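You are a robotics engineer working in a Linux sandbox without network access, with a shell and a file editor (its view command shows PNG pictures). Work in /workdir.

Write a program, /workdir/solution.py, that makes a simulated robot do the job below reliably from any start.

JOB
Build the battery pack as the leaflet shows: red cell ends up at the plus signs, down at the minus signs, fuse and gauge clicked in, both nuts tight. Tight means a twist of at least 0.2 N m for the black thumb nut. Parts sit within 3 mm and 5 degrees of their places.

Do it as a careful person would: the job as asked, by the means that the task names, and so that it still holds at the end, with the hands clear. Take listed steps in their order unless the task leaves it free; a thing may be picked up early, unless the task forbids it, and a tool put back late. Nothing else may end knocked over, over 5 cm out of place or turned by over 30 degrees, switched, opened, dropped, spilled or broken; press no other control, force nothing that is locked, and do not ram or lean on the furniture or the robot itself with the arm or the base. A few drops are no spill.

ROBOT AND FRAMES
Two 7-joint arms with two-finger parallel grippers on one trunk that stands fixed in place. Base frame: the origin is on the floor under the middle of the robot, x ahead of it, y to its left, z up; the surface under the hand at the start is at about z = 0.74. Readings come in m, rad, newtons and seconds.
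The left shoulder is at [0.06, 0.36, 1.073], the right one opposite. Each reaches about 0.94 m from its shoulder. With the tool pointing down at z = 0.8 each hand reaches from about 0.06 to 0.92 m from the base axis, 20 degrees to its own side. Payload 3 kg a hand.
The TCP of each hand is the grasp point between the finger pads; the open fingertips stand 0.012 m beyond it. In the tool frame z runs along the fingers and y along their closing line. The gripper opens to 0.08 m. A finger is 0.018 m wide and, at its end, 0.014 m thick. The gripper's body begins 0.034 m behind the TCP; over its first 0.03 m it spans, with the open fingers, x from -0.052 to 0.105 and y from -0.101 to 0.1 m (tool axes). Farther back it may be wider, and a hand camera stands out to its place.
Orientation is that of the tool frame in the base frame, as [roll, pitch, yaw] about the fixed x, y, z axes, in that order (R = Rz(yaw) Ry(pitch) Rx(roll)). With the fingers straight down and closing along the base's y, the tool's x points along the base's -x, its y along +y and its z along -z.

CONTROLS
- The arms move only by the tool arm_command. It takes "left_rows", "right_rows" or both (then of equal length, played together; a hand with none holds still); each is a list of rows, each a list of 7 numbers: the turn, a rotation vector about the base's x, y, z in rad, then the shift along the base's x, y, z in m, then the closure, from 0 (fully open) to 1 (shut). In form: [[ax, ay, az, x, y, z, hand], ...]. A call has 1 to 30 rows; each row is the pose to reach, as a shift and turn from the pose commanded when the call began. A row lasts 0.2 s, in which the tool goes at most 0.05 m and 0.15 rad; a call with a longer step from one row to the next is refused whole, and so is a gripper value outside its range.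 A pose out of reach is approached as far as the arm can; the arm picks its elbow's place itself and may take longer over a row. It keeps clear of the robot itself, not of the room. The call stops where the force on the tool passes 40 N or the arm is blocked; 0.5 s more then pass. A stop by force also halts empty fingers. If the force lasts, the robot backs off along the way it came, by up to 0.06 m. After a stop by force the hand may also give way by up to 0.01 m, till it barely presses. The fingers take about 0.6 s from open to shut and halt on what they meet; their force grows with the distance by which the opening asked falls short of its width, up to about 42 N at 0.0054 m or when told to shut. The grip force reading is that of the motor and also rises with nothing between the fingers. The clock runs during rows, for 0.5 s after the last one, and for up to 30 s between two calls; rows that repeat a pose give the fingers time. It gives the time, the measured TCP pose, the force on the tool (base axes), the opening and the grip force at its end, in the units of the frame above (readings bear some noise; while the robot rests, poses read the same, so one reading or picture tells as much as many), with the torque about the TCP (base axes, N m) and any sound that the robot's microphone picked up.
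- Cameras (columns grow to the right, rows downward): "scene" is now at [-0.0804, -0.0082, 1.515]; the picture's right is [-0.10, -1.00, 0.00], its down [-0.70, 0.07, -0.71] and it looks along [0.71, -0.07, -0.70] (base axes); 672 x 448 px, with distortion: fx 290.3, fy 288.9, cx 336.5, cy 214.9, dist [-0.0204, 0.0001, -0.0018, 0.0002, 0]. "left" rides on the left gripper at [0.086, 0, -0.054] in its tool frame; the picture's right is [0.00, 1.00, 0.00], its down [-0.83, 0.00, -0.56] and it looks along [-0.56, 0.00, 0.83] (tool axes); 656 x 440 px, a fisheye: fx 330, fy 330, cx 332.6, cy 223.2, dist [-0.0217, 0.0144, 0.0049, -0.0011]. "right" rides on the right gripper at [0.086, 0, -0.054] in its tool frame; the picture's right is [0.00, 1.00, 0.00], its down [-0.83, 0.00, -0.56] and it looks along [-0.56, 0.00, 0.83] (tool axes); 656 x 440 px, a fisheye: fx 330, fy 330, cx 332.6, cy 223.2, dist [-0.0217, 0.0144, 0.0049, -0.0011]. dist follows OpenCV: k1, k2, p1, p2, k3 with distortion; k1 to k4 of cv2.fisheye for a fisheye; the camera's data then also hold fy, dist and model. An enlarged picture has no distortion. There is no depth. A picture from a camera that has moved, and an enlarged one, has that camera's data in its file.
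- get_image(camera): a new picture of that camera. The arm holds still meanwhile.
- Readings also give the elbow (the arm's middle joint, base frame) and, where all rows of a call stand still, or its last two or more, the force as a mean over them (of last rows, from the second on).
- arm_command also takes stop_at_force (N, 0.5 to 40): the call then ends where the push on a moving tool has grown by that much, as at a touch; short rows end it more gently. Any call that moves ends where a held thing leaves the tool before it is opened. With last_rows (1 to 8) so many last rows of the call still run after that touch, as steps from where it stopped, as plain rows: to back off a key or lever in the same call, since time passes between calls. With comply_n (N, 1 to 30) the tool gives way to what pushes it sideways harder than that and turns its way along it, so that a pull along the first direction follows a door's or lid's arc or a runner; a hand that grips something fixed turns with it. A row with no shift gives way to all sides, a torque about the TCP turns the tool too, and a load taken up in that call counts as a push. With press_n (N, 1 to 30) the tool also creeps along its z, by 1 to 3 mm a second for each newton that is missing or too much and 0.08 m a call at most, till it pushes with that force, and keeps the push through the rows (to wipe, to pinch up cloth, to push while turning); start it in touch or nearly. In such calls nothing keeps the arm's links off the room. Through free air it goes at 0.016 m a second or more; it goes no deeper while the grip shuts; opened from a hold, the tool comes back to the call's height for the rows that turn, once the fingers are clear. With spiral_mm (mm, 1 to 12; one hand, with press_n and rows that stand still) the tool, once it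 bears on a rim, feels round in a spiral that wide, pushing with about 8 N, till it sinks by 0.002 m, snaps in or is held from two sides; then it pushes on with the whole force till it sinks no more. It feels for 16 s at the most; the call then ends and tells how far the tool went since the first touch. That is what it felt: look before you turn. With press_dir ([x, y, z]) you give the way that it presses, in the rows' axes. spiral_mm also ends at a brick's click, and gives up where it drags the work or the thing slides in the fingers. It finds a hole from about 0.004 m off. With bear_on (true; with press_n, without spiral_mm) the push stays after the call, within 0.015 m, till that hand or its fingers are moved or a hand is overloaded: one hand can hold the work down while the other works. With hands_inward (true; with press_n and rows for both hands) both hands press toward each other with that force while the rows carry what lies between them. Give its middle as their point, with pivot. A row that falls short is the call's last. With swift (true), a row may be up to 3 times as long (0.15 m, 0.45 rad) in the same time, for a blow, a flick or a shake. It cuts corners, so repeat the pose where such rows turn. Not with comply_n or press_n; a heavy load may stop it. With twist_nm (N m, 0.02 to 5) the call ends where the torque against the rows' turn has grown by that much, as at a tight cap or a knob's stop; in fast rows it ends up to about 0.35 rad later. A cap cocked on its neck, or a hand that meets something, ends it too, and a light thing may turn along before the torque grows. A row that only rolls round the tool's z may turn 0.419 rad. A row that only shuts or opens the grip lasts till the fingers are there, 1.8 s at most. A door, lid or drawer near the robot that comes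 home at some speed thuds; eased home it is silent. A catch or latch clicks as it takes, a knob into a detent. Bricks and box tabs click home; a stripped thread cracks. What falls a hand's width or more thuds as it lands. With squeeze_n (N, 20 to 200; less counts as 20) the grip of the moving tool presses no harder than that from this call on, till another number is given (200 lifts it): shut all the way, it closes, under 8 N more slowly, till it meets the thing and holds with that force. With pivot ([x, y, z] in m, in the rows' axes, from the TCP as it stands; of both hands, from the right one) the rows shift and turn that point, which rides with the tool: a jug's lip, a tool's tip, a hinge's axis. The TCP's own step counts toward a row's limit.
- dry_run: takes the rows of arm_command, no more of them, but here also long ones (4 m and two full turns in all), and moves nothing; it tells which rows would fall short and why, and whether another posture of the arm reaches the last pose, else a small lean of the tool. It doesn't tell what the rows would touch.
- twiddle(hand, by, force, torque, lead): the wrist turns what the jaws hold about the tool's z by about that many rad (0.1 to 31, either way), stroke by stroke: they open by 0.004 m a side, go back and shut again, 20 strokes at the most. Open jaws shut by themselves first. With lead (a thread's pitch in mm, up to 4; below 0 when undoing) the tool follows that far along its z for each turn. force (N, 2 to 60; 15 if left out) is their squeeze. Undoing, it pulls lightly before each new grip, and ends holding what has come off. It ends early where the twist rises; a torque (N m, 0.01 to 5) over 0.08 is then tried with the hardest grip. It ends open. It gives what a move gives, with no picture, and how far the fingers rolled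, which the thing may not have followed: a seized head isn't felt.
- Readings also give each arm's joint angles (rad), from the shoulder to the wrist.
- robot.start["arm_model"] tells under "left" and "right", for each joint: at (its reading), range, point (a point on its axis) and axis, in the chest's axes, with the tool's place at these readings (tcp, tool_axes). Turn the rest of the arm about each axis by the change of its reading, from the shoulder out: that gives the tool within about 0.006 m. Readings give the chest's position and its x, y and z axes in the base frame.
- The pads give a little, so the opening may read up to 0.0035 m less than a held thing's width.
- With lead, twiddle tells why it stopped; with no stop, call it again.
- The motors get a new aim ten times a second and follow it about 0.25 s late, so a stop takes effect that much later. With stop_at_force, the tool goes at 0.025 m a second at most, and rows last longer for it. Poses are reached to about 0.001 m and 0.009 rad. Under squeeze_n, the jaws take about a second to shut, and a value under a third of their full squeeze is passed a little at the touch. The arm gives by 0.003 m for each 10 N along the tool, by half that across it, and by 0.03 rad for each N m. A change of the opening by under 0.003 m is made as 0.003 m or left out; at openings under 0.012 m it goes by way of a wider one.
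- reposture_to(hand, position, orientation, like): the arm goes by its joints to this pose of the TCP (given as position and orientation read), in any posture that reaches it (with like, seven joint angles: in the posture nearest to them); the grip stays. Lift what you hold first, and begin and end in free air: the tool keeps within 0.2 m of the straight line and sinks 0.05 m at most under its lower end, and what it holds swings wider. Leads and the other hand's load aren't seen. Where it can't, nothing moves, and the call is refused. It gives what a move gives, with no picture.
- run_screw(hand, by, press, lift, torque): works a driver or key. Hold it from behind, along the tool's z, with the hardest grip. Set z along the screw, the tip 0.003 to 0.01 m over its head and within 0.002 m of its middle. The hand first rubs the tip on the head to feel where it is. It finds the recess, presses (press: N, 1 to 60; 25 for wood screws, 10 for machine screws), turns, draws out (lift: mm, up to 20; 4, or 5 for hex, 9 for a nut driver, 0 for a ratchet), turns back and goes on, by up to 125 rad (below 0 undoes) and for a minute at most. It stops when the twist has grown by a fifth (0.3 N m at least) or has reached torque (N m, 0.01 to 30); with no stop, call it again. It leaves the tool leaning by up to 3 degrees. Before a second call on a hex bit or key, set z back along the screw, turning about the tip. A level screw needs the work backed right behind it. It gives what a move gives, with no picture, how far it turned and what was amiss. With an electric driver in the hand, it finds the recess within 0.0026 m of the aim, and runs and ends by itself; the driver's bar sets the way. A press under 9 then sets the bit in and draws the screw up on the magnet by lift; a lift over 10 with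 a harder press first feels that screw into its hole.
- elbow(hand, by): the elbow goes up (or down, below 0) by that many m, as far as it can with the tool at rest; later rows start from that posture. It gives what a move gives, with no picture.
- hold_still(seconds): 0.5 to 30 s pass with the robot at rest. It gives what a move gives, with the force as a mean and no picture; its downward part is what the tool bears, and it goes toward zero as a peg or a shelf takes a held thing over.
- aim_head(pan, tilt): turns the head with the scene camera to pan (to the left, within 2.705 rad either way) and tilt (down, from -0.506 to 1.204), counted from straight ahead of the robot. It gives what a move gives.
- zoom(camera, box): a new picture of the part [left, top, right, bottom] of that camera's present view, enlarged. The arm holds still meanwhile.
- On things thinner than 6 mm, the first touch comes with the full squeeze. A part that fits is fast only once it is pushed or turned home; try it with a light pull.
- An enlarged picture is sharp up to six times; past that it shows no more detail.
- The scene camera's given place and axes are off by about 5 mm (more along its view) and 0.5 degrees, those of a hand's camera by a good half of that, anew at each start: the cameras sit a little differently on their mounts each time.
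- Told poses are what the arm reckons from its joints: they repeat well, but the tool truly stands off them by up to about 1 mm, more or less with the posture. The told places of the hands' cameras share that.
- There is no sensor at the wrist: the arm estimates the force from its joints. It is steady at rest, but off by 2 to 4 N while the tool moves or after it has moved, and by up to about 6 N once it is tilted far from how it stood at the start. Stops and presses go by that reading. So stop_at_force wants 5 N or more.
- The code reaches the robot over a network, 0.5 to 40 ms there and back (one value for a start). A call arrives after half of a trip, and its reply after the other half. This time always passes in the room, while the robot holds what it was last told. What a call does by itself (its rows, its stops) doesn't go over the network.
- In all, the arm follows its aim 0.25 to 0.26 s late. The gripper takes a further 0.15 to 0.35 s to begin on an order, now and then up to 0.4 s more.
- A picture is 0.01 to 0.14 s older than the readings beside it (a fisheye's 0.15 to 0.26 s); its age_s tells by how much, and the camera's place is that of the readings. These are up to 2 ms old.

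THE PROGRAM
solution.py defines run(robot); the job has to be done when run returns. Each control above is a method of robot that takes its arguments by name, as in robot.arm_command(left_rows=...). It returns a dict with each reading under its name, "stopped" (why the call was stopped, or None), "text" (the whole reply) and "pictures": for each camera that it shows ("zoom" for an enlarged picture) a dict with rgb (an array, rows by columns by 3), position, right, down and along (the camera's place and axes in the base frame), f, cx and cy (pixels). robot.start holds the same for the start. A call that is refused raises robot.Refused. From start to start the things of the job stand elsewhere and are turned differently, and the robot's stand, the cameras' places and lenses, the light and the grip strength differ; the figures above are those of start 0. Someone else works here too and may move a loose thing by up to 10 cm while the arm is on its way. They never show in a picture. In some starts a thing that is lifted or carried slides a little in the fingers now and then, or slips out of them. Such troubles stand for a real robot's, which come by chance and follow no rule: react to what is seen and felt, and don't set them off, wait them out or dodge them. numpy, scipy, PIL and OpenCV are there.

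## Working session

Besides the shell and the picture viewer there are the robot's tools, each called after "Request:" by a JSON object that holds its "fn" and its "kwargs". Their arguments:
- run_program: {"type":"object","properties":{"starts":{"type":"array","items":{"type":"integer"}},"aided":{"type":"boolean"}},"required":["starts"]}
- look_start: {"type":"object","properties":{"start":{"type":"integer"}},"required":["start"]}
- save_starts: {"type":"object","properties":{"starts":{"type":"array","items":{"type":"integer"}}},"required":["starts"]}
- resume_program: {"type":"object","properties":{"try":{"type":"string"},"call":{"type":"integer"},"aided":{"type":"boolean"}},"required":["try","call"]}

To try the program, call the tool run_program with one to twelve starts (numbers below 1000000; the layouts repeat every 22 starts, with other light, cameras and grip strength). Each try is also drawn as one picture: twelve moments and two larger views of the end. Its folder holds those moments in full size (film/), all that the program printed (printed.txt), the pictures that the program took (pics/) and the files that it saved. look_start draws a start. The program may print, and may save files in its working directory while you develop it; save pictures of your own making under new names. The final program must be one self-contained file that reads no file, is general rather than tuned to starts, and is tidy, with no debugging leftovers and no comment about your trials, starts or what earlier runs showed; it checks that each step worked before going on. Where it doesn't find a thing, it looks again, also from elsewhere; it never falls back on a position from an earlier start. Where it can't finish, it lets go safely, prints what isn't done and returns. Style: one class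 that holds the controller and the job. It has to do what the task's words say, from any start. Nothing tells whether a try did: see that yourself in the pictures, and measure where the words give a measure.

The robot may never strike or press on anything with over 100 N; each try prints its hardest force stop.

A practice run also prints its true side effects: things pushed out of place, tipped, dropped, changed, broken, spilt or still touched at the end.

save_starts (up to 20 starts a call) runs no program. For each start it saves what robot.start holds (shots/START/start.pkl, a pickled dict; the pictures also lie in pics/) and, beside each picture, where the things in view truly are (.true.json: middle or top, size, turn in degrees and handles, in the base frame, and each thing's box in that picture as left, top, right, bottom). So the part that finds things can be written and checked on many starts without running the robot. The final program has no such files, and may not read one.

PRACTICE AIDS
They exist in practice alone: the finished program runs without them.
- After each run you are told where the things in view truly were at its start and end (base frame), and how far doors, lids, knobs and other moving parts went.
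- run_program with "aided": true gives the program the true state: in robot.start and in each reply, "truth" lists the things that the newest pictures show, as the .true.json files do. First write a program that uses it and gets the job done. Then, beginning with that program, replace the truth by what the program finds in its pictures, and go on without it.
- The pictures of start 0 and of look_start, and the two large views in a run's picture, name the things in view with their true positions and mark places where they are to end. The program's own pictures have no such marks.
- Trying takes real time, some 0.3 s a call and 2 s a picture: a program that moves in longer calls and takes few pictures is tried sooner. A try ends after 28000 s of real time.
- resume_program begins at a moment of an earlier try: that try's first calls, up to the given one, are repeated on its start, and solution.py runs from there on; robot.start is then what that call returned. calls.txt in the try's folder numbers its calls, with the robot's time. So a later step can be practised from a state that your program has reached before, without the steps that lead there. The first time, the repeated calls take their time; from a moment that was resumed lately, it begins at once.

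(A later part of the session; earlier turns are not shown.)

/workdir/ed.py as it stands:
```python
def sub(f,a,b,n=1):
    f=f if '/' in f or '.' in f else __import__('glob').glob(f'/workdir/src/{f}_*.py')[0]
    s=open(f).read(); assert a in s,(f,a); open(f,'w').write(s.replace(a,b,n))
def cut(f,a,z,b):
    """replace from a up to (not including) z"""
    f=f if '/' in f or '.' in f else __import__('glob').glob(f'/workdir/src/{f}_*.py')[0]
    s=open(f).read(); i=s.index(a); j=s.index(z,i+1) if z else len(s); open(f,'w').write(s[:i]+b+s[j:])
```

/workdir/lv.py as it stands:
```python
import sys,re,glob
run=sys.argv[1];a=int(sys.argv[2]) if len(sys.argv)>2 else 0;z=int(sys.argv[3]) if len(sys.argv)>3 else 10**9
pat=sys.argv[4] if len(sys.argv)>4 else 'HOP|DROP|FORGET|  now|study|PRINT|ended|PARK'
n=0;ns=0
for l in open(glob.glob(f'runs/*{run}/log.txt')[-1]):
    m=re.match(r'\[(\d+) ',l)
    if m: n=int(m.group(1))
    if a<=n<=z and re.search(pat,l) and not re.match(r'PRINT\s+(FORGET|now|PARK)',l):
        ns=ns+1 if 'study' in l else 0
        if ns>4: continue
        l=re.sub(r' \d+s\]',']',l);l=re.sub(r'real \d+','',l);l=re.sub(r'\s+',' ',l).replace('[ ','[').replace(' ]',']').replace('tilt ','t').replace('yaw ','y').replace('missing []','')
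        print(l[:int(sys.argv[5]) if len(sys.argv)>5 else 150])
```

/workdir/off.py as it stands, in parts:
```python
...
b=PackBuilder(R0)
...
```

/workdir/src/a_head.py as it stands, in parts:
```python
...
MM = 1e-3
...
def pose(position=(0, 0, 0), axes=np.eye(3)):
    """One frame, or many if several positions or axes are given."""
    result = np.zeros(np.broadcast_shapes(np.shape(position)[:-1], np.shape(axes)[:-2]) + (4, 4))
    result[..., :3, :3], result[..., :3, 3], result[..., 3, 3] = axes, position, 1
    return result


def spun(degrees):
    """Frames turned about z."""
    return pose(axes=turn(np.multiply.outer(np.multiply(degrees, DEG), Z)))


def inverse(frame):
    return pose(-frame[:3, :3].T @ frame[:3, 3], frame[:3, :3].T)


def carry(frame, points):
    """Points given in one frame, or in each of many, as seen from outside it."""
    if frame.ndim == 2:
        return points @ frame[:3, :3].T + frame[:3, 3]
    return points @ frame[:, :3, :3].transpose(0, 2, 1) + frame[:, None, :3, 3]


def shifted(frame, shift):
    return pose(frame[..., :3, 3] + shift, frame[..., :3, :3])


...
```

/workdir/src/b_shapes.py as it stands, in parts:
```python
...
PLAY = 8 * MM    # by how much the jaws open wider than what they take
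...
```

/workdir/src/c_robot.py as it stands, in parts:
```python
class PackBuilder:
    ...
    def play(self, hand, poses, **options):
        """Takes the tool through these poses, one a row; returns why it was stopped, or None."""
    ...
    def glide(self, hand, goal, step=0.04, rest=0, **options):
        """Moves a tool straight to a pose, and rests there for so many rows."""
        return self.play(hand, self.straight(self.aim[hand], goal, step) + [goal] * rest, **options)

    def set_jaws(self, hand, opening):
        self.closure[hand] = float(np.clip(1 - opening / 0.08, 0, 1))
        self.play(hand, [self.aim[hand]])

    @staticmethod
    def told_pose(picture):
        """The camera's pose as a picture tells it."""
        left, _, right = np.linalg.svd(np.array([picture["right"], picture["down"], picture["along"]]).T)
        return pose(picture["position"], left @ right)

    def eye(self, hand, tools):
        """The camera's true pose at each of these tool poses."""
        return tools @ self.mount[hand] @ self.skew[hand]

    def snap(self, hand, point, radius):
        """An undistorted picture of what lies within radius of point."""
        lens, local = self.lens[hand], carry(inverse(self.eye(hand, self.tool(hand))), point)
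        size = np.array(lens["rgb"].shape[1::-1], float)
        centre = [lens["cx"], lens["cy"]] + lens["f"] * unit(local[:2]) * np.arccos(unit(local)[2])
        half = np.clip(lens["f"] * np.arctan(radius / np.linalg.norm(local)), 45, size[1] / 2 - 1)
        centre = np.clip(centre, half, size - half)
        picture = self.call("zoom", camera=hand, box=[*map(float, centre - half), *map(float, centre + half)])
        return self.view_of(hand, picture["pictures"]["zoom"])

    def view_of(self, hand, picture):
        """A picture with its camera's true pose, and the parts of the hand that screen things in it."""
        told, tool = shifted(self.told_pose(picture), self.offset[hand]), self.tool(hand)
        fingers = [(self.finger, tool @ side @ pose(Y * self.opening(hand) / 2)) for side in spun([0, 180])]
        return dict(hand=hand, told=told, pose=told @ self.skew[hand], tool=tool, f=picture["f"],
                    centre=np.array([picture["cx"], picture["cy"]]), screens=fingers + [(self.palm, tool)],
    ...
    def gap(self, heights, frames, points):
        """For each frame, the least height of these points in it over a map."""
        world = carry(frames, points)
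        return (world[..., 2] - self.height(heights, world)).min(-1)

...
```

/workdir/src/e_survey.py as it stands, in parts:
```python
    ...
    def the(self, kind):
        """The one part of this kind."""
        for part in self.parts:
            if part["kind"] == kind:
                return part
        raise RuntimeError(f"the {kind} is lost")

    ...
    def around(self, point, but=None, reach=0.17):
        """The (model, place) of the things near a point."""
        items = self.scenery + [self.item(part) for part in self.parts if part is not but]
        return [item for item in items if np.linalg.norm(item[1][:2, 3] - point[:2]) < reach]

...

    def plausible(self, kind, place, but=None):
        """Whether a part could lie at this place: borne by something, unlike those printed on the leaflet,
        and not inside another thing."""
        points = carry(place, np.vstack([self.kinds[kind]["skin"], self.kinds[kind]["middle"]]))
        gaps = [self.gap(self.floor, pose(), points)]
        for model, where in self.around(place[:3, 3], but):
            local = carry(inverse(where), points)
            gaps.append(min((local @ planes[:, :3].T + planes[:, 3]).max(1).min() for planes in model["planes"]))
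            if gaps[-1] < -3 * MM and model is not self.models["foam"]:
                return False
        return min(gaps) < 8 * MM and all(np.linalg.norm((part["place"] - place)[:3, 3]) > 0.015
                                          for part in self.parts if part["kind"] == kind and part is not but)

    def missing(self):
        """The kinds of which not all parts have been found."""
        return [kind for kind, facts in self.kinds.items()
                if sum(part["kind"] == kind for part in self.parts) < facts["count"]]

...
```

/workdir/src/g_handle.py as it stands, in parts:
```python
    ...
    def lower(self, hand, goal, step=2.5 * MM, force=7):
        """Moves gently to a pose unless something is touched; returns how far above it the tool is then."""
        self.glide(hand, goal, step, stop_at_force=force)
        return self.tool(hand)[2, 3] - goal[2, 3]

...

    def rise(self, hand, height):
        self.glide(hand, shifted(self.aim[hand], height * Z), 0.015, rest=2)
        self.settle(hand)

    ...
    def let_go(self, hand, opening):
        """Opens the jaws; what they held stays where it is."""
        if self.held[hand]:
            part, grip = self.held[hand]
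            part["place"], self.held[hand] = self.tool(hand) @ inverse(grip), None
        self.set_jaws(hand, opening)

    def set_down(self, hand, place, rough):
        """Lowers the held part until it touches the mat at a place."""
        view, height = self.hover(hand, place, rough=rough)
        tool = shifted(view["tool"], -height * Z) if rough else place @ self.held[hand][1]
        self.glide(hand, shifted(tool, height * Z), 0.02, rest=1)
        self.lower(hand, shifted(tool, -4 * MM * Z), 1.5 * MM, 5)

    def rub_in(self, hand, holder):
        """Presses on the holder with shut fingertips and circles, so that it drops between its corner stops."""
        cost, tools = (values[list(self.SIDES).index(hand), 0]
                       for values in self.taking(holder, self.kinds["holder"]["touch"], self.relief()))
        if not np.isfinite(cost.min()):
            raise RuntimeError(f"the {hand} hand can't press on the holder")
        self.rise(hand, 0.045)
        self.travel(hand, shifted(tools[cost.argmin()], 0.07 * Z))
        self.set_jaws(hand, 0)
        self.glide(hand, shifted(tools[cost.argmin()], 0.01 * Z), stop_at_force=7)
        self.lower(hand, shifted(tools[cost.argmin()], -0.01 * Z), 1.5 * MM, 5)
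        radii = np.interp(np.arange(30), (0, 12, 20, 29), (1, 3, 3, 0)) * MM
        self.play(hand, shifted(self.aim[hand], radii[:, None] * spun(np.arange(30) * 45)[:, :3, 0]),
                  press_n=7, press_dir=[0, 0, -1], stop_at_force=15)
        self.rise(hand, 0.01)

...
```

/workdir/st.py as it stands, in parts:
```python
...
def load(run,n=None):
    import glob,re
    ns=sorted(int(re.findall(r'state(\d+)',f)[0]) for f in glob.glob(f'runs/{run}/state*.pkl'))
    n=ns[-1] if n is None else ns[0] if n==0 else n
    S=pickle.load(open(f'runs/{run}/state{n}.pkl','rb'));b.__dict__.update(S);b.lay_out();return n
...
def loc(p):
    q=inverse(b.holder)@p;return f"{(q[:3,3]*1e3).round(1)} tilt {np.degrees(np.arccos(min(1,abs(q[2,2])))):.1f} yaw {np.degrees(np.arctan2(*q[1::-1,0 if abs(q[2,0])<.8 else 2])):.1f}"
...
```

```bash
cd /workdir && sed -n 70,175p src/i_job.py; cat m7.py; cat g6.py; cat off.py; cat q3.py
```

```text
            blocking = [other for other in group if cost < enough and room(other, other["place"]) < 0.02]
            for least, other in product((0.035, 0.02), blocking):
                hop = self.move_aside(other, lambda places: room(other, places) > least)
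                if hop:
                    return hop
        return None

    def make_room(self):
        """Moves the parts that the growing pack would put out of reach, while the holder can still give way."""
        kinds, pack = [], []
        for _, kind, seats in self.steps(self.holder):
            for _ in range(6):
                gone = [part for part in self.parts if part["kind"] in kinds]
                shut_in = [part for part in self.loose(kind, seats[0]) if kind not in ("holder", "cell")
                           and self.access(part, gone, pack)[0] > min(self.access(part)[0] + HOP, 100)]
                hop = shut_in and (self.move_aside(shut_in[0]) or self.unblock(shut_in[0]))
                if not hop:
                    break
                self.perform(hop)
            kinds.append(kind)
            pack += [(self.models[kind], seat) for seat in seats]

    def deliver(self, hop):
        """Brings the held part to the hop's place, by the means that suit it."""
        hand, place, kind, holder = hop["hand"], hop["place"], hop["part"]["kind"], self.the("holder")
        if hop["purpose"] == "stage":
            self.set_down(hand, place, hop["rough"])
        elif kind == "holder":
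            self.set_down(hand, place, False)
            self.let_go(hand, hop["width"] + PLAY)
            self.rub_in(hand, holder)
        elif hop["purpose"] == "nest" and kind == "fuse":
            stand = dict(kind="stand", place=self.spot(*FUSE_STAND))
            self.plug(hand, stand, inverse(stand["place"]) @ place)
        elif hop["purpose"] == "nest":
            self.put(hand, place, min(self.scenery, key=lambda item: np.linalg.norm((item[1] - place)[:2, 3])))
        elif kind == "nut":
            self.screw_on(hand, place, hop["width"] + PLAY)
        elif kind in SOCKETS:
            self.plug(hand, self.the("board"), inverse(holder["place"] @ pose(SEATS["board"] * MM * Z)) @ place)
        elif kind == "link":
            self.put(hand, place, (self.models["frame"], holder["place"] @ pose(SEATS["frame"] * MM * Z)))
        else:
            self.put(hand, place, self.item(holder))

    def resting(self, hop, seats):
        """Where a part should come to rest when it is let go at the end of a hop."""
        kind, place = hop["part"]["kind"], hop["place"]
        if hop["purpose"] == "goal":
            seat = min(seats, key=lambda seat: np.linalg.norm((seat - place)[:2, 3]))
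            return pose(seat[:3, 3], place[:3, :3])
        return self.spot(*FUSE_STAND) if hop["purpose"] == "nest" and kind == "fuse" else place

    def locate(self, part, place, views):
        """Fits a part that has just been let go near this place; returns where it is and how well that matches."""
        kind, loosely = part["kind"], len(views) > 1
        spread = (2, 2, 3 if loosely else 0.4, 2 + 3 * loosely, 2 + 3 * loosely, 4)
        guesses = [place] + [part["place"]] * loosely
        if kind == "nut":
            guesses = [guess @ turned for guess in guesses for turned in spun([0, 10, 20])]
        others = self.around(place[:3, 3], part)
        return max((self.fit(self.models[kind], guess, views, others, spread, finest=0.6 if kind == "nut" else 0.3)
                    for guess in guesses), key=lambda finding: finding[1])

    def review(self, hop, seats, delivered):
        """Looks at how the part has come to lie; it counts as built only if it is seen in its seat."""
        part, kind = hop["part"], hop["part"]["kind"]
        near = np.linalg.norm((part["place"] - hop["place"])[:2, 3]) < 0.01
        arrived = delivered or near and kind not in FASTENERS
        place = self.resting(hop, seats) if arrived else part["place"]
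        middle, radius = self.middle(kind, place), self.kinds[kind]["radius"] + 0.012
        found, match = self.locate(part, place, [self.snap(hop["hand"], middle, radius)])
        aloft = not arrived and self.gap(self.relief([part])[5], place, self.kinds[kind]["skin"]) > 0.02
        if not aloft and (match < 0.45 or not self.sits(kind, found, place)):
            views = [self.look(middle, radius, 0.2, (0.45, side, -1)) for side in (0.55, -0.55)]
            found, match = self.locate(part, place, list(filter(None, views))) if any(views) else (found, match)
        if match < 0.4 or aloft:
            self.forget(part)
        else:
            part["built"] = arrived and hop["purpose"] == "goal" and self.sits(kind, found, place)
            part["place"] = found if arrived and hop["purpose"] == "goal" else self.settled(kind, found)

    def sits(self, kind, place, seat):
        """Whether a part at this place is well within the bounds of its seat."""
        moved, turned = self.apart(kind, place, seat)
        return moved < 2.5 * MM and turned < 0.7 if kind == "holder" else moved < 4 * MM and turned < 5

    def perform(self, hop, seats=()):
        """Carries out a hop. After a mishap the part is set down, or looked for, and left for a new try."""
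        hand, taken, delivered = hop["hand"], False, False
        try:
            taken = self.take(hop)
            if taken:
                hop["part"]["built"] = False
                self.deliver(hop)
                self.let_go(hand, hop["width"] + PLAY)
                delivered = True
        except RuntimeError as mishap:
            print(mishap)
            hop["part"]["failed"].append(hop["take"])
            if self.held[hand]:
                self.hold_on(hand)
        if taken:
            self.retire(self.OTHER[hand])
            self.rise(hand, 0.045)
exec(open('st.py').read())
B=pickle.load(open('bad0.pkl','rb'))+pickle.load(open('bad1.pkl','rb'))
L,Dn,Yw=np.mgrid[0:71:5,-90:91:10,-180:180:15].reshape(3,-1)*DEG
A=attitude(np.stack([L*np.sin(Dn),-L*np.cos(Dn),0*L],1),Yw)
F=b.finger_points(0.0);W=carry(pose(axes=A),F);low=W[np.arange(len(A)),W[...,2].argmin(1)]
def test(part,rel,margin=6*MM):
    kind=part['kind'];top=carry(part['place'],b.models[kind]['extent'])[:,2].max();c=b.middle(kind,part['place']);best=(np.inf,)
    T=pose(np.append(c[:2],top)-low,A)
    for h in b.SIDES:
        s=np.maximum(b.strain(h,T,rel,margin),b.strain(h,shifted(T,.03*Z),rel,margin));ok=np.flatnonzero(np.isfinite(s))
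        if len(ok):
            s=s[ok]+b.crowding(rel,T[ok],np.zeros(len(ok)));i=ok[s.argmin()]
            best=min(best,(round(s.min(),1),h,int(np.isfinite(s).sum()),int(L[i]/DEG+.5),int(Dn[i]/DEG),int(Yw[i]/DEG)))
    return best
if sys.argv[1]=='0':
  for run in('058_start77','055_start98'):
    load(run);f=b.the('fuse');print(run,loc(f['place']),test(f,b.relief([f])),b.access(f,[b.the('holder')]+[p for p in b.parts if p['built']])[:2])
last=None
for n,(s,kind,parts,i) in enumerate(B):
    if n%2!=int(sys.argv[1]) or np.linalg.norm(parts[i]['place'][:2,3])>.93: continue
    if s!=last: load(f'052_start{s}' if s>10 else f'046_start{s+66}',0);last=s
    b.parts=parts;part=parts[i]
    print(s,kind,loc(part['place'])[:20],part['place'][:2,3].round(2),test(part,b.relief([q for q in parts if not q['built']])),'nopack',round(b.access(part,parts)[0],1),flush=True)
exec(open('st.py').read())
for run in sys.argv[1:]:
    load(run,0);print(run,[loc(p['place']) for p in b.parts if p['kind']=='gauge'],[p['place'][:3,:3].round(2) for p in b.parts if p['kind']=='gauge'])
load(sys.argv[1]);show();g=b.the('gauge');why(g);print(b.access(g)[:2])
import pickle,json,glob,time,sys
from PIL import Image
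from lg import sheet
exec(''.join(open(f).read() for f in sorted(glob.glob('/workdir/src/[a-y]_*.py'))))
np.set_printoptions(precision=2,suppress=True,linewidth=170)
class R0: start=pickle.load(open('/workdir/shots/0/start.pkl','rb'))
b=PackBuilder(R0)
def loadrun(d):
    d=glob.glob('/workdir/runs/*'+d)[0] if not d.startswith('/') else d
    D=pickle.load(open(d+'/dump.pkl','rb'));D['dir']=d
    D['pics']=[(f[:-4]+'png',json.load(open(f))) for f in sorted(glob.glob(d+'/pics/*_zoom.json'))]
    return D
def getview(D,v):
    if isinstance(v,int): v=min(D['views'],key=lambda w:abs(w['number']-v))
    f=min(D['pics'],key=lambda p:np.linalg.norm(p[1]['position']-v['told'][:3,3])*1e3+abs(p[1]['f']-v['f'])+abs(p[1]['cx']-v['centre'][0])+abs(p[1]['cy']-v['centre'][1])+100*abs(p[1].get('age_s',0)-v.get('age',0)))[0]
    rgb=np.array(Image.open(f).convert('RGB'))
    fingers=[(b.finger,v['tool']@side@pose(Y*v['width']/2)) for side in spun([0,180])]
    return dict(v,rgb=rgb,log=np.log(rgb.astype(np.float32)+12),screens=fingers+[(b.palm,v['tool'])])
def overlay(view,items,s=1,crop=True,text=''):
    im=cv2.resize((255*(view['rgb']/255.)**.75).astype(np.uint8),None,fx=s,fy=s,interpolation=cv2.INTER_CUBIC);U=[]
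    for m,p,*o in items:
        l=b.outline(b.models[m] if isinstance(m,str) else m,p,view,*o)
        if len(l['point'])==0: continue
        b.seek_edges(view,l,2.5);U.append(l['pixel'])
        for u,f in zip(l['pixel'],l['found']):
            cv2.circle(im,tuple(np.round(((u+.5)*s-.5)*16).astype(int)),14,(0,255,0) if abs(f).min()<1.2 else (255,0,255),-1,cv2.LINE_AA,4)
    if crop and U:
        U=np.vstack(U)*s;c=(U.min(0)+U.max(0))/2;h=(U.max(0)-U.min(0)).max()/2+25
        im=cv2.getRectSubPix(im,(int(2*h),int(2*h)),tuple(map(float,c)))
    if text: cv2.putText(im,text,(4,int(im.shape[0]*.06)),0,im.shape[0]/600,(255,255,0),1+im.shape[0]//500)
    return im
def show(p): return f"{p[:3,3]*1e3} {turn_of(p)/DEG}"

def recal(D):
    """redo the calibration offline; returns the survey views"""
    b.holder=D['holder'];b.skew={h:pose() for h in b.SIDES};b.leaflet=(b.models['foam'],pose());out=[]
    for hand in('right','left'):
        it=iter([v for v in D['views'][1:] if v['hand']==hand and 'tag' not in v][:4])
        def lf(*a):
            v=getview(D,next(it));v['pose']=v['told'];return v
        b.look_from=lf;b.calibrate(hand);out.append(f"{hand} {show(b.holder)} skew {show(b.skew[hand])}")
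    V=[getview(D,v) for v in D['views'] if 'tag' in v]
    for v in V: v['pose']=v['told']@b.skew[v['hand']]
    return V,out
__name__='x';exec(open('x3.py').read())
def pos(h,T):
    _,s,be,r,t=b.posture(h,T[None]);return f"[b{be[0]:.2f} r{r[0]:.0f} t{t[0]:.0f}]" if be[0]<.0 or r[0]>55 or t[0]+.5*r[0]>160 else ''
worst=[0]
def route(h,g,*a):
    ills.clear();r=rt(h,g,*a);worst[0]=max(worst[0],min(ills or [9]));return r
b.route=route
def perform(h,seats=()):
    h['put']=h['place']@inverse(h['part']['place'])@h['take'];kind=h['part']['kind'];a,z=pos(h['hand'],h['take']),pos(h['hand'],h['put']);w=[];rel=b.relief([h['part']]);b.surroundings=lambda h:rel
    for T,up in ((h['take'],.035),(h['put'],.02)):
        worst[0]=0
        try: b.travel(h['hand'],shifted(T,up*Z));b.play(h['hand'],[T]);worst[0]=max(worst[0],np.linalg.norm((b.chain(h['hand'],Q[h['hand']])[0]-T)[:3,3])*1e3);b.play(h['hand'],[shifted(T,.045*Z)])
        except RuntimeError as e: pass
        w.append(round(worst[0],1))
    if a or z or max(w)>1.3 or (kind=='fuse' and h['purpose']=='nest') or ALL and(kind!='cell' or h['cost']>2): out.append(f"{kind[:3]}{h['hand'][0].upper()}{lean(h['take'])}{a}/{lean(h['put'])}{z}{'~'*int(h['rough'])}{'' if h['purpose']=='goal' else '>'+h['purpose'][0]}({h['cost']:.1f})"+(f"!{w[0]},{w[1]}" if max(w)>1.3 else ''))
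    h['part'].update(place=b.resting(h,seats),built=h['purpose']=='goal');n[0]+=1
b.perform=perform;ALL=sys.argv[1]=='a'
for s in map(int,sys.argv[1+ALL:]):
    load(f'052_start{s}' if s>10 else f'046_start{s+66}',0);reset();b.held=dict.fromkeys(b.SIDES);t=time.time();out=[];n=[0];b.make_room()
    for step in range(len(STEPS)):
        try: b.carry_out(step)
        except RuntimeError as e:
            out.append(f'FAIL {e}');_,kind,seats=b.steps(b.holder)[step]
            for p,q in zip(b.loose(kind,seats[0]),b.vacant(kind,seats)): p.update(place=q,built=True)
    print(s,b.holder[:2,3].round(2),n[0],'hops',' '.join(out),flush=True)
```

```bash
cd /workdir && export OMP_NUM_THREADS=1; python lv.py 058_start83 140 185 . 260; sed -n 165,180p runs/058_start83/calls.txt | cut -c1-420; grep -c . runs/058_start83/calls.txt
```

```text
[140] grip holder v 140 best 0.79 n 1 moved [-1.4 0.1 -0.2] [-0.2 -0.6 -0.1] 
[142] lower STOP short 7.81 xy [0. 0.6] F [0.2 1.7 -1.8] 
[143] jaws 13.80 -> 13.60 
[146] jaws 0.00 -> 0.00 
[148] lower STOP short 4.85 xy [0.4 0.1] F [-0.7 1.4 0.6] 
[149] stoptext stopped in row 18 (left hand): the force on the tool changed by as much as was asked; the commanded pose now lies on the row's line, as far along as the tool got 
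[151] jaws 13.80 -> 14.00 
[153] locate v 153 0.85 [-0.5 -0. 1.8] t1.4 y0.0 off 1.98 
[157] locate v 155 157 0.79 [-0.6 0.3 1.9] t1.5 y0.1 off 2.15 
[157] ended [-0.6 0.3 1.9] t1.5 y0.1 
[157] STATE 157 
[157] HOP holder left goal cost 0.02 lean 1 0 from [-0.6 0.3 1.9] t1.5 y0.1 
[159] fit holder v 159 0.83 moved [0. -0.5 -0.3] [-0.1 0. -0.1] 
[159] fit holder v 159 0.84 moved [0. 0. 0.] [0. -0. 0.1] 
[161] lower short -0.06 xy [-0.5 -0.1] F [0.4 3.1 0.5] 
[162] lower short 0.34 xy [-0.5 -0.3] F [1. 2.4 1.7] 
[163] jaws 0.00 -> 5.60 
[165] grip holder v 165 best 0.80 n 1 moved [0.4 -0.1 -0.5] [-0.3 0.2 -0.] 
[167] lower STOP short 8.10 xy [-0.5 0.4] F [0.8 1.6 -1.9] 
[168] jaws 13.80 -> 13.60 
[171] jaws 0.00 -> 0.00 
[173] stoptext stopped in row 14 (left hand): the force on the tool changed by as much as was asked; the commanded pose now lies on the row's line, as far along as the tool got 
[173] lower STOP short 4.52 xy [-0.2 0.] F [-0.2 3.9 1.4] 
[174] reply: the force on the tool passed its limit at 40 N (the readings are from after the stop) {} 
[174] stoptext stopped in row 10 (left hand): the force on the tool passed its limit at 40 N (the readings are from after the stop); the commanded pose is now the measured one 
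[176] jaws 13.80 -> 14.00 
[178] locate v 178 0.87 [0.3 0.2 0.1] t0.1 y-0.1 off 0.30 
[178] ended [0.3 0.2 0.1] t0.1 y-0.1 built 
[178] STATE 178 
[178] HOP cell left goal cost 0.00 lean 0 0 from [-324.6 -176.5 32.5] t0.0 y90.0 
[180] fit cell v 180 0.80 moved [-0.2 0.3 -0.] [-0. -0. 0.] 
[182] lower short 0.37 xy [0.2 -0.] F [1. 2.1 1.7] 
[183] lower short -0.03 xy [0.4 0.4] F [1. 2.5 -1.3] 
[184] jaws 0.00 -> 17.80 
165 305.9 s zoom
166 307.0 s arm_command
167 308.9 s arm_command
168 310.3 s arm_command
169 312.2 s arm_command
170 314.7 s arm_command
171 315.8 s arm_command
172 318.8 s arm_command
173 322.1 s arm_command
174 324.5 s arm_command
175 325.6 s arm_command
176 326.8 s arm_command
177 328.5 s arm_command
178 328.6 s zoom
179 333.5 s arm_command
180 333.5 s zoom
752
```

```bash
cd /workdir && export OMP_NUM_THREADS=1; for r in runs/05[4-8]_start*; do grep -A14 -m1 "HOP holder .* goal" $r/log.txt | grep -E "lower" | cut -c1-80 | tr '\n' '|' | sed "s|^|${r:5} |"; echo; done | grep lower | cut -c1-220 | head -60
```

```text
054_start39 [111 217s]   lower  short -0.64 xy [-0.4 -0.4] F [-0.6 -1.7  1. ]|[112 218s]   lower  short 0.16 xy [-0.4 -0.5] F [-1.6 -0.6  0.2]|[117 226s]   lower STOP short 7.18 xy [0.6 0.2] F [-0.4 -1.3 -1.7]|[123 239s]
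054_start40 [87 192s]   lower  short -0.25 xy [ 0.3 -0.4] F [ 0.7 -0.4 -0.4]|[88 194s]   lower  short 0.15 xy [ 0.3 -0.4] F [ 2.  -0.5 -1.6]|[93 203s]   lower STOP short 3.64 xy [ 0.3 -0.1] F [ 0.6 -1.2 -4.1]|[99 216s]  
055_start89 [136 282s]   lower  short 0.15 xy [-0.2  0.4] F [-1.2 -0.3  2.2]|[137 283s]   lower  short -0.25 xy [-0.3  0.3] F [-1.  -0.9  1.1]|[142 291s]   lower STOP short 6.85 xy [-0.1  0.5] F [-0.2  0.9 -0.4]|[148 304
055_start92 [111 224s]   lower  short -0.25 xy [-0.4  0.2] F [-1.   1.2 -0.2]|[112 226s]   lower  short -0.15 xy [-0.2  0.2] F [-0.4  1.1 -0.4]|[117 236s]   lower STOP short 3.73 xy [-0.  -0.4] F [-1.1  1.8 -2.9]|[123 24
056_start61 [107 207s]   lower  short -0.15 xy [-0.2  0.3] F [-1.4 -0.3  2.2]|[108 209s]   lower  short 0.25 xy [ 0.  -0.1] F [-1.9 -0.8  1. ]|[113 216s]   lower STOP short 7.46 xy [-0.1  0.3] F [ 0.4  0.1 -1.4]|[121 231
056_start62 [89 190s]   lower  short 0.29 xy [-0.5  0.7] F [2.  1.4 1.7]|[90 192s]   lower  short 0.49 xy [0.  0.5] F [2.3 1.1 1.2]|[97 203s]   lower STOP short 3.84 xy [ 0.1 -0.2] F [ 1.8  0.7 -0.1]|[103 216s]   lower S
058_start83 [111 215s]   lower  short 0.31 xy [ 0.3 -0.4] F [1.  2.7 0.9]|[112 216s]   lower  short 0.11 xy [ 0.3 -0.1] F [1.3 1.8 1.2]|[117 225s]   lower STOP short 8.37 xy [-0.  -0.1] F [ 0.2  1.7 -1.9]|[123 237s]   lo
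058_start84 [93 200s]   lower  short -0.14 xy [-0.1 -0.5] F [-0.2  0.1 -0.9]|[94 201s]   lower  short -0.14 xy [-0.2 -0.3] F [ 0.2  2.5 -1.7]|[99 210s]   lower STOP short 6.88 xy [ 0.2 -0.8] F [ 1.1  2.  -3.7]|[105 223s]
```

```bash
cd /workdir && export OMP_NUM_THREADS=1; cat ed.py; cat > /tmp/e.py <<'EOF'
exec(open('/workdir/ed.py').read())
sub('g','''        """Lowers the held part until it touches the mat at a place."""''','''        """Lowers the held part at a place until it touches something; returns how far above the place that is."""''')
sub('g','''        self.lower(hand, shifted(tool, -4 * MM * Z), 1.5 * MM, 5)

    def rub_in''','''        return self.lower(hand, shifted(tool, -4 * MM * Z), 1.5 * MM, 5) - 4 * MM

    def rub_in''')
sub('g','''        radii = np.interp(np.arange(30), (0, 12, 20, 29), (1, 3, 3, 0)) * MM
        self.play(hand, shifted(self.aim[hand], radii[:, None] * spun(np.arange(30) * 45)[:, :3, 0]),
                  press_n=7, press_dir=[0, 0, -1], stop_at_force=15)
''','''        radii = np.interp(np.arange(60), (0, 24, 44, 59), (1, 3, 3, 0)) * MM
        self.rub(hand, radii[:, None] * spun(np.arange(60) * 20)[:, :3, 0])
''')
sub('g','''    def rise(self''','''    def rub(self, hand, shifts):
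        """Presses down lightly while the tool goes through these level shifts, or until it meets resistance."""
        path = shifted(self.aim[hand], shifts)
        for first in range(0, len(path), 30):
            path[:, 2, 3] = self.aim[hand][2, 3]
            if self.play(hand, path[first:first + 30], press_n=7, press_dir=[0, 0, -1], stop_at_force=13):
                return

    def rise(self''')
sub('i','''            self.set_down(hand, place, False)
            self.let_go(hand, hop["width"] + PLAY)
            self.rub_in(hand, holder)
''','''            if self.set_down(hand, place, False) > 0.5 * MM:
                self.let_go(hand, hop["width"] + PLAY)
                self.rub_in(hand, holder)
''')
cut('e','    def plausible(','    def missing(','''    @staticmethod
    def clearance(model, place, points):
        """How far these points stay off a model; below zero if some lie inside it."""
        local = carry(inverse(place), points)
        return min((local @ planes[:, :3].T + planes[:, 3]).max(1).min() for planes in model["planes"])

    def plausible(self, kind, place, but=None):
        """Whether a part could lie at this place: borne by something, inside nothing, and not printed on the leaflet."""
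        points = carry(place, np.vstack([self.kinds[kind]["skin"], self.kinds[kind]["middle"]]))
        things = self.around(place[:3, 3], but)
        borne = min([self.gap(self.floor, pose(), points)] + [self.clearance(*item, points) for item in things])
        return (borne < 8 * MM
                and all(self.clearance(model, where, points) > -3 * MM
                        for model, where in things + [self.leaflet] if model is not self.models["foam"])
                and all(np.linalg.norm((part["place"] - place)[:3, 3]) > 0.015
                        for part in self.parts if part["kind"] == kind and part is not but))

''')
EOF
python /tmp/e.py; cat > g7.py <<'EOF'
exec(open('st.py').read())
import glob
load('058_start87');g=b.the('gauge');print(loc(g['place']),b.plausible('gauge',g['place'],g),b.clearance(*b.leaflet,carry(g['place'],b.kinds['gauge']['skin']))*1e3, loc(b.leaflet[1]))
for r in sorted(glob.glob('runs/05[2-8]_start*')):
    try: load(r[5:],0)
    except Exception as e: continue
    print(r[5:],loc(b.leaflet[1])[:24],min((round(b.clearance(*b.leaflet,carry(p['place'],b.kinds[p['kind']]['skin']))*1e3),p['kind']) for p in b.parts),end=' | ')
EOF
python g7.py
```

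```text
def sub(f,a,b,n=1):
    f=f if '/' in f or '.' in f else __import__('glob').glob(f'/workdir/src/{f}_*.py')[0]
    s=open(f).read(); assert a in s,(f,a); open(f,'w').write(s.replace(a,b,n))
def cut(f,a,z,b):
    """replace from a up to (not including) z"""
    f=f if '/' in f or '.' in f else __import__('glob').glob(f'/workdir/src/{f}_*.py')[0]
    s=open(f).read(); i=s.index(a); j=s.index(z,i+1) if z else len(s); open(f,'w').write(s[:i]+b+s[j:])
[105.2 185.5   6. ] tilt 17.3 yaw 177.8 False -14.531048804562461 [-65.  167.3  -4.7] tilt 1.3 yaw -0.1
052_start11 [-29.6 188.5  -5.3] tilt (48, 'link') | 052_start12 [-58.1 195.9  -4.8] tilt (100, 'hood') | 052_start13 [-43.6 163.7  -4.5] tilt (43, 'frame') | 052_start14 [-37.9 190.   -3.5] tilt (52, 'frame') | 052_start15 [-32.7 178.2  -4.7] tilt (71, 'fuse') | 052_start16 [-80.6 171.5  -3.4] tilt (63, 'frame') | 052_start17 [-26.2 185.7  -4.6] tilt (49, 'frame') | 052_start18 [ 31.9 182.8  -4.2] tilt (72, 'link') | 052_start19 [-19.6 185.9  -4.3] tilt (72, 'fuse') | 052_start20 [ -2.7 198.1  -4.6] tilt (56, 'link') | 052_start21 [-64.3 166.9  -4.3] tilt (43, 'frame') | 054_start33 [-30.3 188.5  -4.6] tilt (47, 'link') | 054_start34 [-55.7 195.8  -4.5] tilt (98, 'hood') | 054_start35 [-41.9 162.7  -3.3] tilt (40, 'frame') | 054_start36 [-37.7 190.   -3.5] tilt (50, 'frame') | 054_start37 [-33.9 178.   -5.1] tilt (67, 'fuse') | 054_start38 [-80.6 172.5  -3.5] tilt (3, 'gauge') | 054_start39 [-27.4 185.3  -4.7] tilt (49, 'frame') | 054_start40 [ 31.9 183.7  -5. ] tilt (74, 'link') | 054_start41 [-19.1 186.4  -4.5] tilt (72, 'fuse') | 054_start42 [ -1.7 198.9  -5.6] tilt (57, 'link') | 054_start43 [-65.6 167.   -4.3] tilt (45, 'frame') | 055_start88 [ 82.1 189.1  -5.3] tilt (35, 'link') | 055_start89 [ 44.5 192.2  -5.3] tilt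 (34, 'frame') | 055_start90 [ 28.9 174.1  -4.5] tilt (67, 'hood') | 055_start91 [ 17.3 190.6  -4.3] tilt (51, 'frame') | 055_start92 [-27.3 192.8  -4.7] tilt (62, 'hood') | 055_start93 [-34.1 191.   -4.5] tilt (40, 'frame') | 055_start94 [  1.3 197.7  -3. ] tilt (74, 'hood') | 055_start95 [-15.4 162.9  -3.7] tilt (37, 'hood') | 055_start96 [ 41.9 188.4  -5.3] tilt (80, 'link') | 055_start97 [-82.2 184.9  -3. ] tilt (56, 'link') | 055_start98 [-49.7 200.2  -5.1] tilt (85, 'hood') | 056_start55 [-29.7 188.5  -5. ] tilt (48, 'link') | 056_start56 [-0.  0. -8.] tilt 0.0 y (118, 'holder') | 056_start57 [-0.  0. -8.] tilt 0.0 y (118, 'holder') | 056_start58 [-37.7 190.2  -4.6] tilt (52, 'frame') | 056_start59 [-32.1 177.9  -4.8] tilt (69, 'fuse') | 056_start60 [-80.9 171.1  -3.5] tilt (62, 'frame') | 056_start61 [-26.9 185.   -4.5] tilt (49, 'frame') | 056_start62 [ 31.5 183.6  -4.2] tilt (73, 'link') | 056_start63 [-18.7 186.7  -4.8] tilt (71, 'hood') | 056_start64 [ -2.7 198.2  -4.3] tilt (56, 'link') | 056_start65 [-64.3 167.   -4.1] tilt (43, 'frame') | 056_start91 [ 18.8 190.6  -4.8] tilt (52, 'frame') | 057_start58 [-37.7 190.2  -4.6] tilt (71, 'fuse') | 058_start57 [-42.3 163.5  -2.8] tilt (43, 'hood') | 058_start77 [-29.1 189.   -4.7] tilt (48, 'link') | 058_start78 [-55.3 196.1  -4.1] tilt (97, 'hood') | 058_start79 [-43.3 164.3  -4.4] tilt (44, 'frame') | 058_start80 [-39.2 188.8  -4.2] tilt (57, 'frame') | 058_start81 [-32.4 178.   -4.5] tilt (70, 'fuse') | 058_start82 [-80.6 171.2  -3.4] tilt (62, 'frame') | 058_start83 [-26.6 185.5  -4.4] tilt (50, 'frame') | 058_start84 [ 31.5 183.2  -4.5] tilt (73, 'link') | 058_start85 [-18.9 186.2  -4.2] tilt (72, 'hood') | 058_start86 [ -2.9 199.4  -5.9] tilt (56, 'link') | 058_start87 [-65.  167.3  -4.7] tilt (-15, 'gauge')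 | 
```

```bash
cd /workdir && export OMP_NUM_THREADS=1; grep -nE "gauge" runs/054_start38/log.txt | cut -c1-200 | head -20; grep -nE "study gauge" runs/058_start87/log.txt | cut -c1-200 | head; grep -hE "study (gauge|fuse)" runs/05[4-8]*/log.txt | awk '{print $NF}' | sort -n | uniq -c | tr '\n' ' '
```

```text
5:[52 118s]   study gauge [ 392.3 -124.1    0. ] tilt 84.5 yaw -151.0 0.37
7:[61 150s]     fit gauge v 57 61 0.09 moved [-0.2  1.3 -1.3] [-4.1 -2.2  0.9]
8:[61 150s]     fit gauge v 57 61 0.11 moved [ 0.9  0.4 -0.7] [11.5  4.9  1.9]
9:[61 150s]     fit gauge v 57 61 0.13 moved [-0.1 -0.7 -3.1] [-3.1  2.1 -2.3]
10:[61 150s]     fit gauge v 57 61 0.13 moved [-0.3 -0.2 -2.2] [ 2.5  4.  -4.1]
11:[61 150s]     fit gauge v 57 61 0.12 moved [ 0.9  0.3 -1.2] [14.9  1.7 -2.5]
12:[61 150s]     fit gauge v 57 61 0.17 moved [ 5.3 -1.7 -1.5] [ -0.1  -1.7 -15. ]
13:[61 150s]     fit gauge v 57 61 0.15 moved [3.4 1.6 0.5] [-3.   6.2 16.7]
14:[61 150s]     fit gauge v 57 61 0.16 moved [3.4 1.6 0.6] [-3.4  5.6 17. ]
15:[61 150s]     fit gauge v 57 61 0.16 moved [ 5.1 -1.6 -0.9] [  3.   -4.2 -13.2]
16:[61 150s]     fit gauge v 57 61 0.16 moved [ 0.1  0.1 -0.1] [-1.8  1.3 -0.9]
17:[61 150s]     fit gauge v 57 61 0.16 moved [-0.2  0.1  0.3] [ 1.4 -2.4  1.3]
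18:[61 150s]     fit gauge v 57 61 0.10 moved [-0.2  0.2  0.5] [-0.8  3.8 -2.2]
19:[61 150s]     fit gauge v 57 61 0.10 moved [-0.   0.3  0.5] [-0.1  4.2 -2.3]
20:[61 150s]     fit gauge v 57 61 0.10 moved [-0.3  0.4  0.2] [ 2.1  2.3 -1.2]
21:[61 150s]     fit gauge v 57 61 0.12 moved [ 0.3  0.4 -0. ] [ 2.9 -1.7  1.3]
22:[61 150s]     fit gauge v 57 61 0.15 moved [0.4 0.1 0.4] [ 2.5  2.  -1.1]
23:[61 150s]     fit gauge v 57 61 0.12 moved [0.4 0.1 0.3] [ 2.5  2.  -1. ]
24:[61 150s]   study gauge [ -89.3 -117.5   10.2] tilt 71.6 yaw 92.8 0.16
25:[68 165s]     fit gauge v 66 68 0.06 moved [-0.6 -1.3 -1.6] [-2.9  5.7 -4.2]
22:[58 133s]   study gauge [115.1 -79.1   1.4] tilt 76.9 yaw 88.3 0.18
42:[68 156s]   study gauge [119.4 -78.9   3.4] tilt 57.8 yaw -13.6 0.35
62:[77 175s]   study gauge [ -93.8 -100.8   12.6] tilt 83.2 yaw -162.6 0.15
81:[85 190s]   study gauge [-170.  -123.6   27. ] tilt 0.0 yaw 90.0 0.00
99:[92 205s]   study gauge [120.6 -88.2  12.8] tilt 34.0 yaw 52.4 0.16
102:[103 226s]   study gauge [-74.  188.    9.6] tilt 10.2 yaw 169.4 0.34
155:[107 242s]   study gauge [  9.8 181.7  23.7] tilt 27.7 yaw -179.9 0.28
157:[116 270s]   study gauge [ 55.7 166.7  24.7] tilt 64.5 yaw -0.8 0.49
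160:[125 295s]   study gauge [-78.9 187.4   1.3] tilt 82.9 yaw -162.1 0.29
216:[131 312s]   study gauge [105.2 185.5   6. ] tilt 17.3 yaw 177.8 0.55
     27 0.00       1 0.02       2 0.03       1 0.04       2 0.06       1 0.07       2 0.08       1 0.10       2 0.11       5 0.12       2 0.13       2 0.14       3 0.15       5 0.16       1 0.17       4 0.18       3 0.19       1 0.20       2 0.21       1 0.23       2 0.26       1 0.28       2 0.29       1 0.31       2 0.32       3 0.34       1 0.35       3 0.36       4 0.37       1 0.38       1 0.39       1 0.41       1 0.44       1 0.45       1 0.46       1 0.49       1 0.50       1 0.55       1 0.58       1 0.60       2 0.61       4 0.62       1 0.63       5 0.64       7 0.65       5 0.66       6 0.67       3 0.68       4 0.69       4 0.70       3 0.71       3 0.72       8 0.73       4 0.74       3 0.75       3 0.76       3 0.77       4 0.78       4 0.79       1 0.80       6 0.82       3 0.83       4 0.84       5 0.85       2 0.86       1 0.87       3 0.89       1 0.90 
```

```bash
cd /workdir && export OMP_NUM_THREADS=1; ls runs/058_start87 | head -30; ls runs/058_start87/pics | head -60 | tr '\n' ' '; grep -E "study|FORGET|now " runs/054_start38/log.txt | cut -c1-200 | head -20; sed -n 1,22p runs/058_start87/log.txt | cut -c1-160; cat vq.py; cat g5.py
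```

```text
calls.txt
dump.pkl
film
film.png
log.txt
pics
printed.txt
solution.py
state131.pkl
state144.pkl
state157.pkl
state170.pkl
state183.pkl
state196.pkl
state209.pkl
state222.pkl
state237.pkl
state250.pkl
state264.pkl
state280.pkl
state294.pkl
state311.pkl
state346.pkl
state387.pkl
000_left.json 000_left.png 000_right.json 000_right.png 000_scene.json 000_scene.png 004_zoom.json 004_zoom.png 006_zoom.json 006_zoom.png 011_zoom.json 011_zoom.png 014_zoom.json 014_zoom.png 018_zoom.json 018_zoom.png 020_zoom.json 020_zoom.png 023_zoom.json 023_zoom.png 025_zoom.json 025_zoom.png 027_zoom.json 027_zoom.png 031_zoom.json 031_zoom.png 034_zoom.json 034_zoom.png 037_zoom.json 037_zoom.png 039_zoom.json 039_zoom.png 042_zoom.json 042_zoom.png 044_zoom.json 044_zoom.png 046_zoom.json 046_zoom.png 049_zoom.json 049_zoom.png 052_zoom.json 052_zoom.png 054_zoom.json 054_zoom.png 058_zoom.json 058_zoom.png 061_zoom.json 061_zoom.png 067_zoom.json 067_zoom.png 071_zoom.json 071_zoom.png 074_zoom.json 074_zoom.png 080_zoom.json 080_zoom.png 084_zoom.json 084_zoom.png 086_zoom.json 086_zoom.png [48 108s]   study fuse [174.7  -7.7   3. ] tilt 89.0 yaw -106.7 0.82
[52 118s]   study gauge [ 392.3 -124.1    0. ] tilt 84.5 yaw -151.0 0.37
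[61 150s]   study gauge [ -89.3 -117.5   10.2] tilt 71.6 yaw 92.8 0.16
[68 165s]   study gauge [ 81.8 -97.4  19.4] tilt 5.4 yaw -44.0 0.16
[79 186s]   study gauge [ -97.1 -127.8   18.1] tilt 21.0 yaw -25.5 0.12
[85 198s]   study gauge [-197.2  -91.5   56.1] tilt 67.6 yaw 44.3 0.15
[98 228s]   study gauge [-97.9 175.8  34. ] tilt 64.6 yaw 170.0 0.37
[102 240s]   study gauge [-114.5  197.9    2.7] tilt 2.8 yaw -173.5 0.07
[109 257s]   study gauge [ 15.  186.   50.2] tilt 3.7 yaw -95.5 0.12
[117 273s]   study gauge [ 88.1 164.5  32.2] tilt 29.0 yaw 172.2 0.31
[121 288s]   study gauge [ 45.  162.9  31.9] tilt 39.7 yaw -3.7 0.46
[397 754s] FORGET gauge [ 46.9 159.2  31.8] tilt 43.2 yaw -3.3
PRINT FORGET gauge [ 46.9 159.2  31.8] tilt 43.2 yaw -3.3
[406 772s]   study gauge [79.9 -0.4 14.4] tilt 4.1 yaw 48.3 0.02
[416 795s]   study gauge [141.6 221.   -1.5] tilt 90.0 yaw 47.7 0.00
[422 809s]   study gauge [161.4 238.8  -1.5] tilt 90.0 yaw 176.2 0.00
[426 817s]   study gauge [ 30.6 181.7  41.1] tilt 4.1 yaw -89.9 0.06
[432 831s]   study gauge [ 48.9 169.3  26.2] tilt 34.7 yaw -5.3 0.39
[436 843s]   study gauge [ 15.4 185.   51.4] tilt 2.2 yaw -93.1 0.11
[444 866s]   study gauge [-101.2  183.    35. ] tilt 16.3 yaw -17.4 0.32
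[7 13s]   elbow right 0.93 [-0.   0.6  0.6  1.8 -0.1  0.7 -0.8] tool moved 0.23
[43 97s]   study cell [-226.6 -125.    31.7] tilt 0.7 yaw 7.8 0.54
[48 112s]   study fuse [181.4  11.4   2.8] tilt 89.7 yaw 84.7 0.83
[50 118s]   elbow right 0.54 [ 0.2 -0.5 -0.3  2.7 -0.2  1.  -0. ] tool moved 0.55
[58 133s]     fit gauge v 56 58 0.09 moved [-2.7  0.8  2.1] [  8.3   7.7 -10.9]
[58 133s]     fit gauge v 56 58 0.12 moved [ 3.1  0.1 -1.2] [ 1.9 -5.1 -4.2]
[58 133s]     fit gauge v 56 58 0.11 moved [ 4.3 -0.7 -4.4] [ 3.8  1.1 -3.5]
[58 133s]     fit gauge v 56 58 0.11 moved [ 4.3 -0.8 -4.1] [ 4.4  3.4 -2.2]
[58 133s]     fit gauge v 56 58 0.13 moved [ 1.4 -0.9  0.5] [ 8.  -5.3 -6.1]
[58 133s]     fit gauge v 56 58 0.17 moved [ 2.6  2.8 -2.6] [ 1.7 11.3  2.1]
[58 133s]     fit gauge v 56 58 0.18 moved [ 3.5 -1.5 -8.9] [-2.6  6.1  1.3]
[58 133s]     fit gauge v 56 58 0.13 moved [ 1.3 -3.5 -4.5] [ 3.3 10.3  3.5]
[58 133s]     fit gauge v 56 58 0.16 moved [ 2.3  2.1 -1.4] [ 2.6 10.4  1.3]
[58 133s]     fit gauge v 56 58 0.16 moved [ 0.6  0.6 -1.3] [ 1.5  0.4 -0.6]
[58 133s]     fit gauge v 56 58 0.20 moved [ 1.   0.8 -1.7] [ 0.   0.4 -0.3]
[58 133s]     fit gauge v 56 58 0.13 moved [-0.2  0.4 -0.4] [-2.1  0.1  1. ]
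[58 133s]     fit gauge v 56 58 0.16 moved [-0.2  0.3 -0.5] [-2.7  0.3 -0. ]
[58 133s]     fit gauge v 56 58 0.21 moved [ 1.7  1.  -3.4] [-3.2  0.8 -0.1]
[58 133s]     fit gauge v 56 58 0.20 moved [ 1.4  1.2 -3. ] [-2.4  1.6  2.9]
[58 133s]     fit gauge v 56 58 0.12 moved [-0.2 -0.2 -0.5] [-2.6 -0.2  0.8]
[58 133s]     fit gauge v 56 58 0.11 moved [-0.4 -0.2 -0.2] [ 0.3  2.1 -2. ]
[58 133s]   study gauge [115.1 -79.1   1.4] tilt 76.9 yaw 88.3 0.18
exec(open('off.py').read())
ims=[];C={}
for a in sys.argv[3:]:
    r,ns=a.split(':');D=loadrun('041_start'+r if r.isdigit() else r)
    for n in ns.split(','):
        v=getview(D,int(n));ims.append(overlay(v,[],1,text=f"{r}:{v['number']}"))
sheet(ims,'v/a.png',int(sys.argv[1]),int(sys.argv[2]))
exec(open('st.py').read())
print(len(b.palm_skin),len(b.finger_skin))
def skin2(solids, spacing, fine=2):
    points = [np.vstack(solids)]
    for corners in solids:
        for a, b_, c in corners[ConvexHull(corners).simplices]:
            count = int(fine * max(np.linalg.norm(side) for side in (b_ - a, c - a, c - b_)) / spacing) + 1
            one, two = (share.ravel() / count for share in np.indices((count + 1, count + 1)))
            points.append((a + one[:, None] * (b_ - a) + two[:, None] * (c - a))[one + two <= 1.001])
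    corners=points[0];points = np.vstack(points)
    points=points[np.argsort(np.linalg.norm(points/spacing%1-.5,axis=1))]
    return np.vstack([corners,points[np.unique(np.floor(points / spacing), axis=0, return_index=True)[1]]])
for name,S,sp in (('palm',[s*MM for s in PALM[:4]],.01),('finger',[s*MM for s in FINGER],.0045)):
    dense=skin(S,.001)
    for nm,P in (('old',skin(S,sp)),('new',skin2(S,sp)),('new4',skin2(S,sp,4))):
        d=cKDTree(P).query(dense)[0];print(name,nm,len(P),(d.max()*1e3).round(1),(dense[d.argmax()]*1e3).round(),(np.percentile(d,[50,90,99])*1e3).round(1))
P=b.palm_skin;print((P[(P[:,2]>-.0355)&(abs(P[:,1])<.025)&(P[:,0]<.03)]*1e3).round())
```

Request:
{"fn": "save_starts", "kwargs": {"starts": [87,38]}}

```text
shots/87: start.pkl, pics/000_scene.true.json, pics/000_right.true.json, pics/000_left.true.json
shots/38: start.pkl, pics/000_scene.true.json, pics/000_right.true.json, pics/000_left.true.json
```

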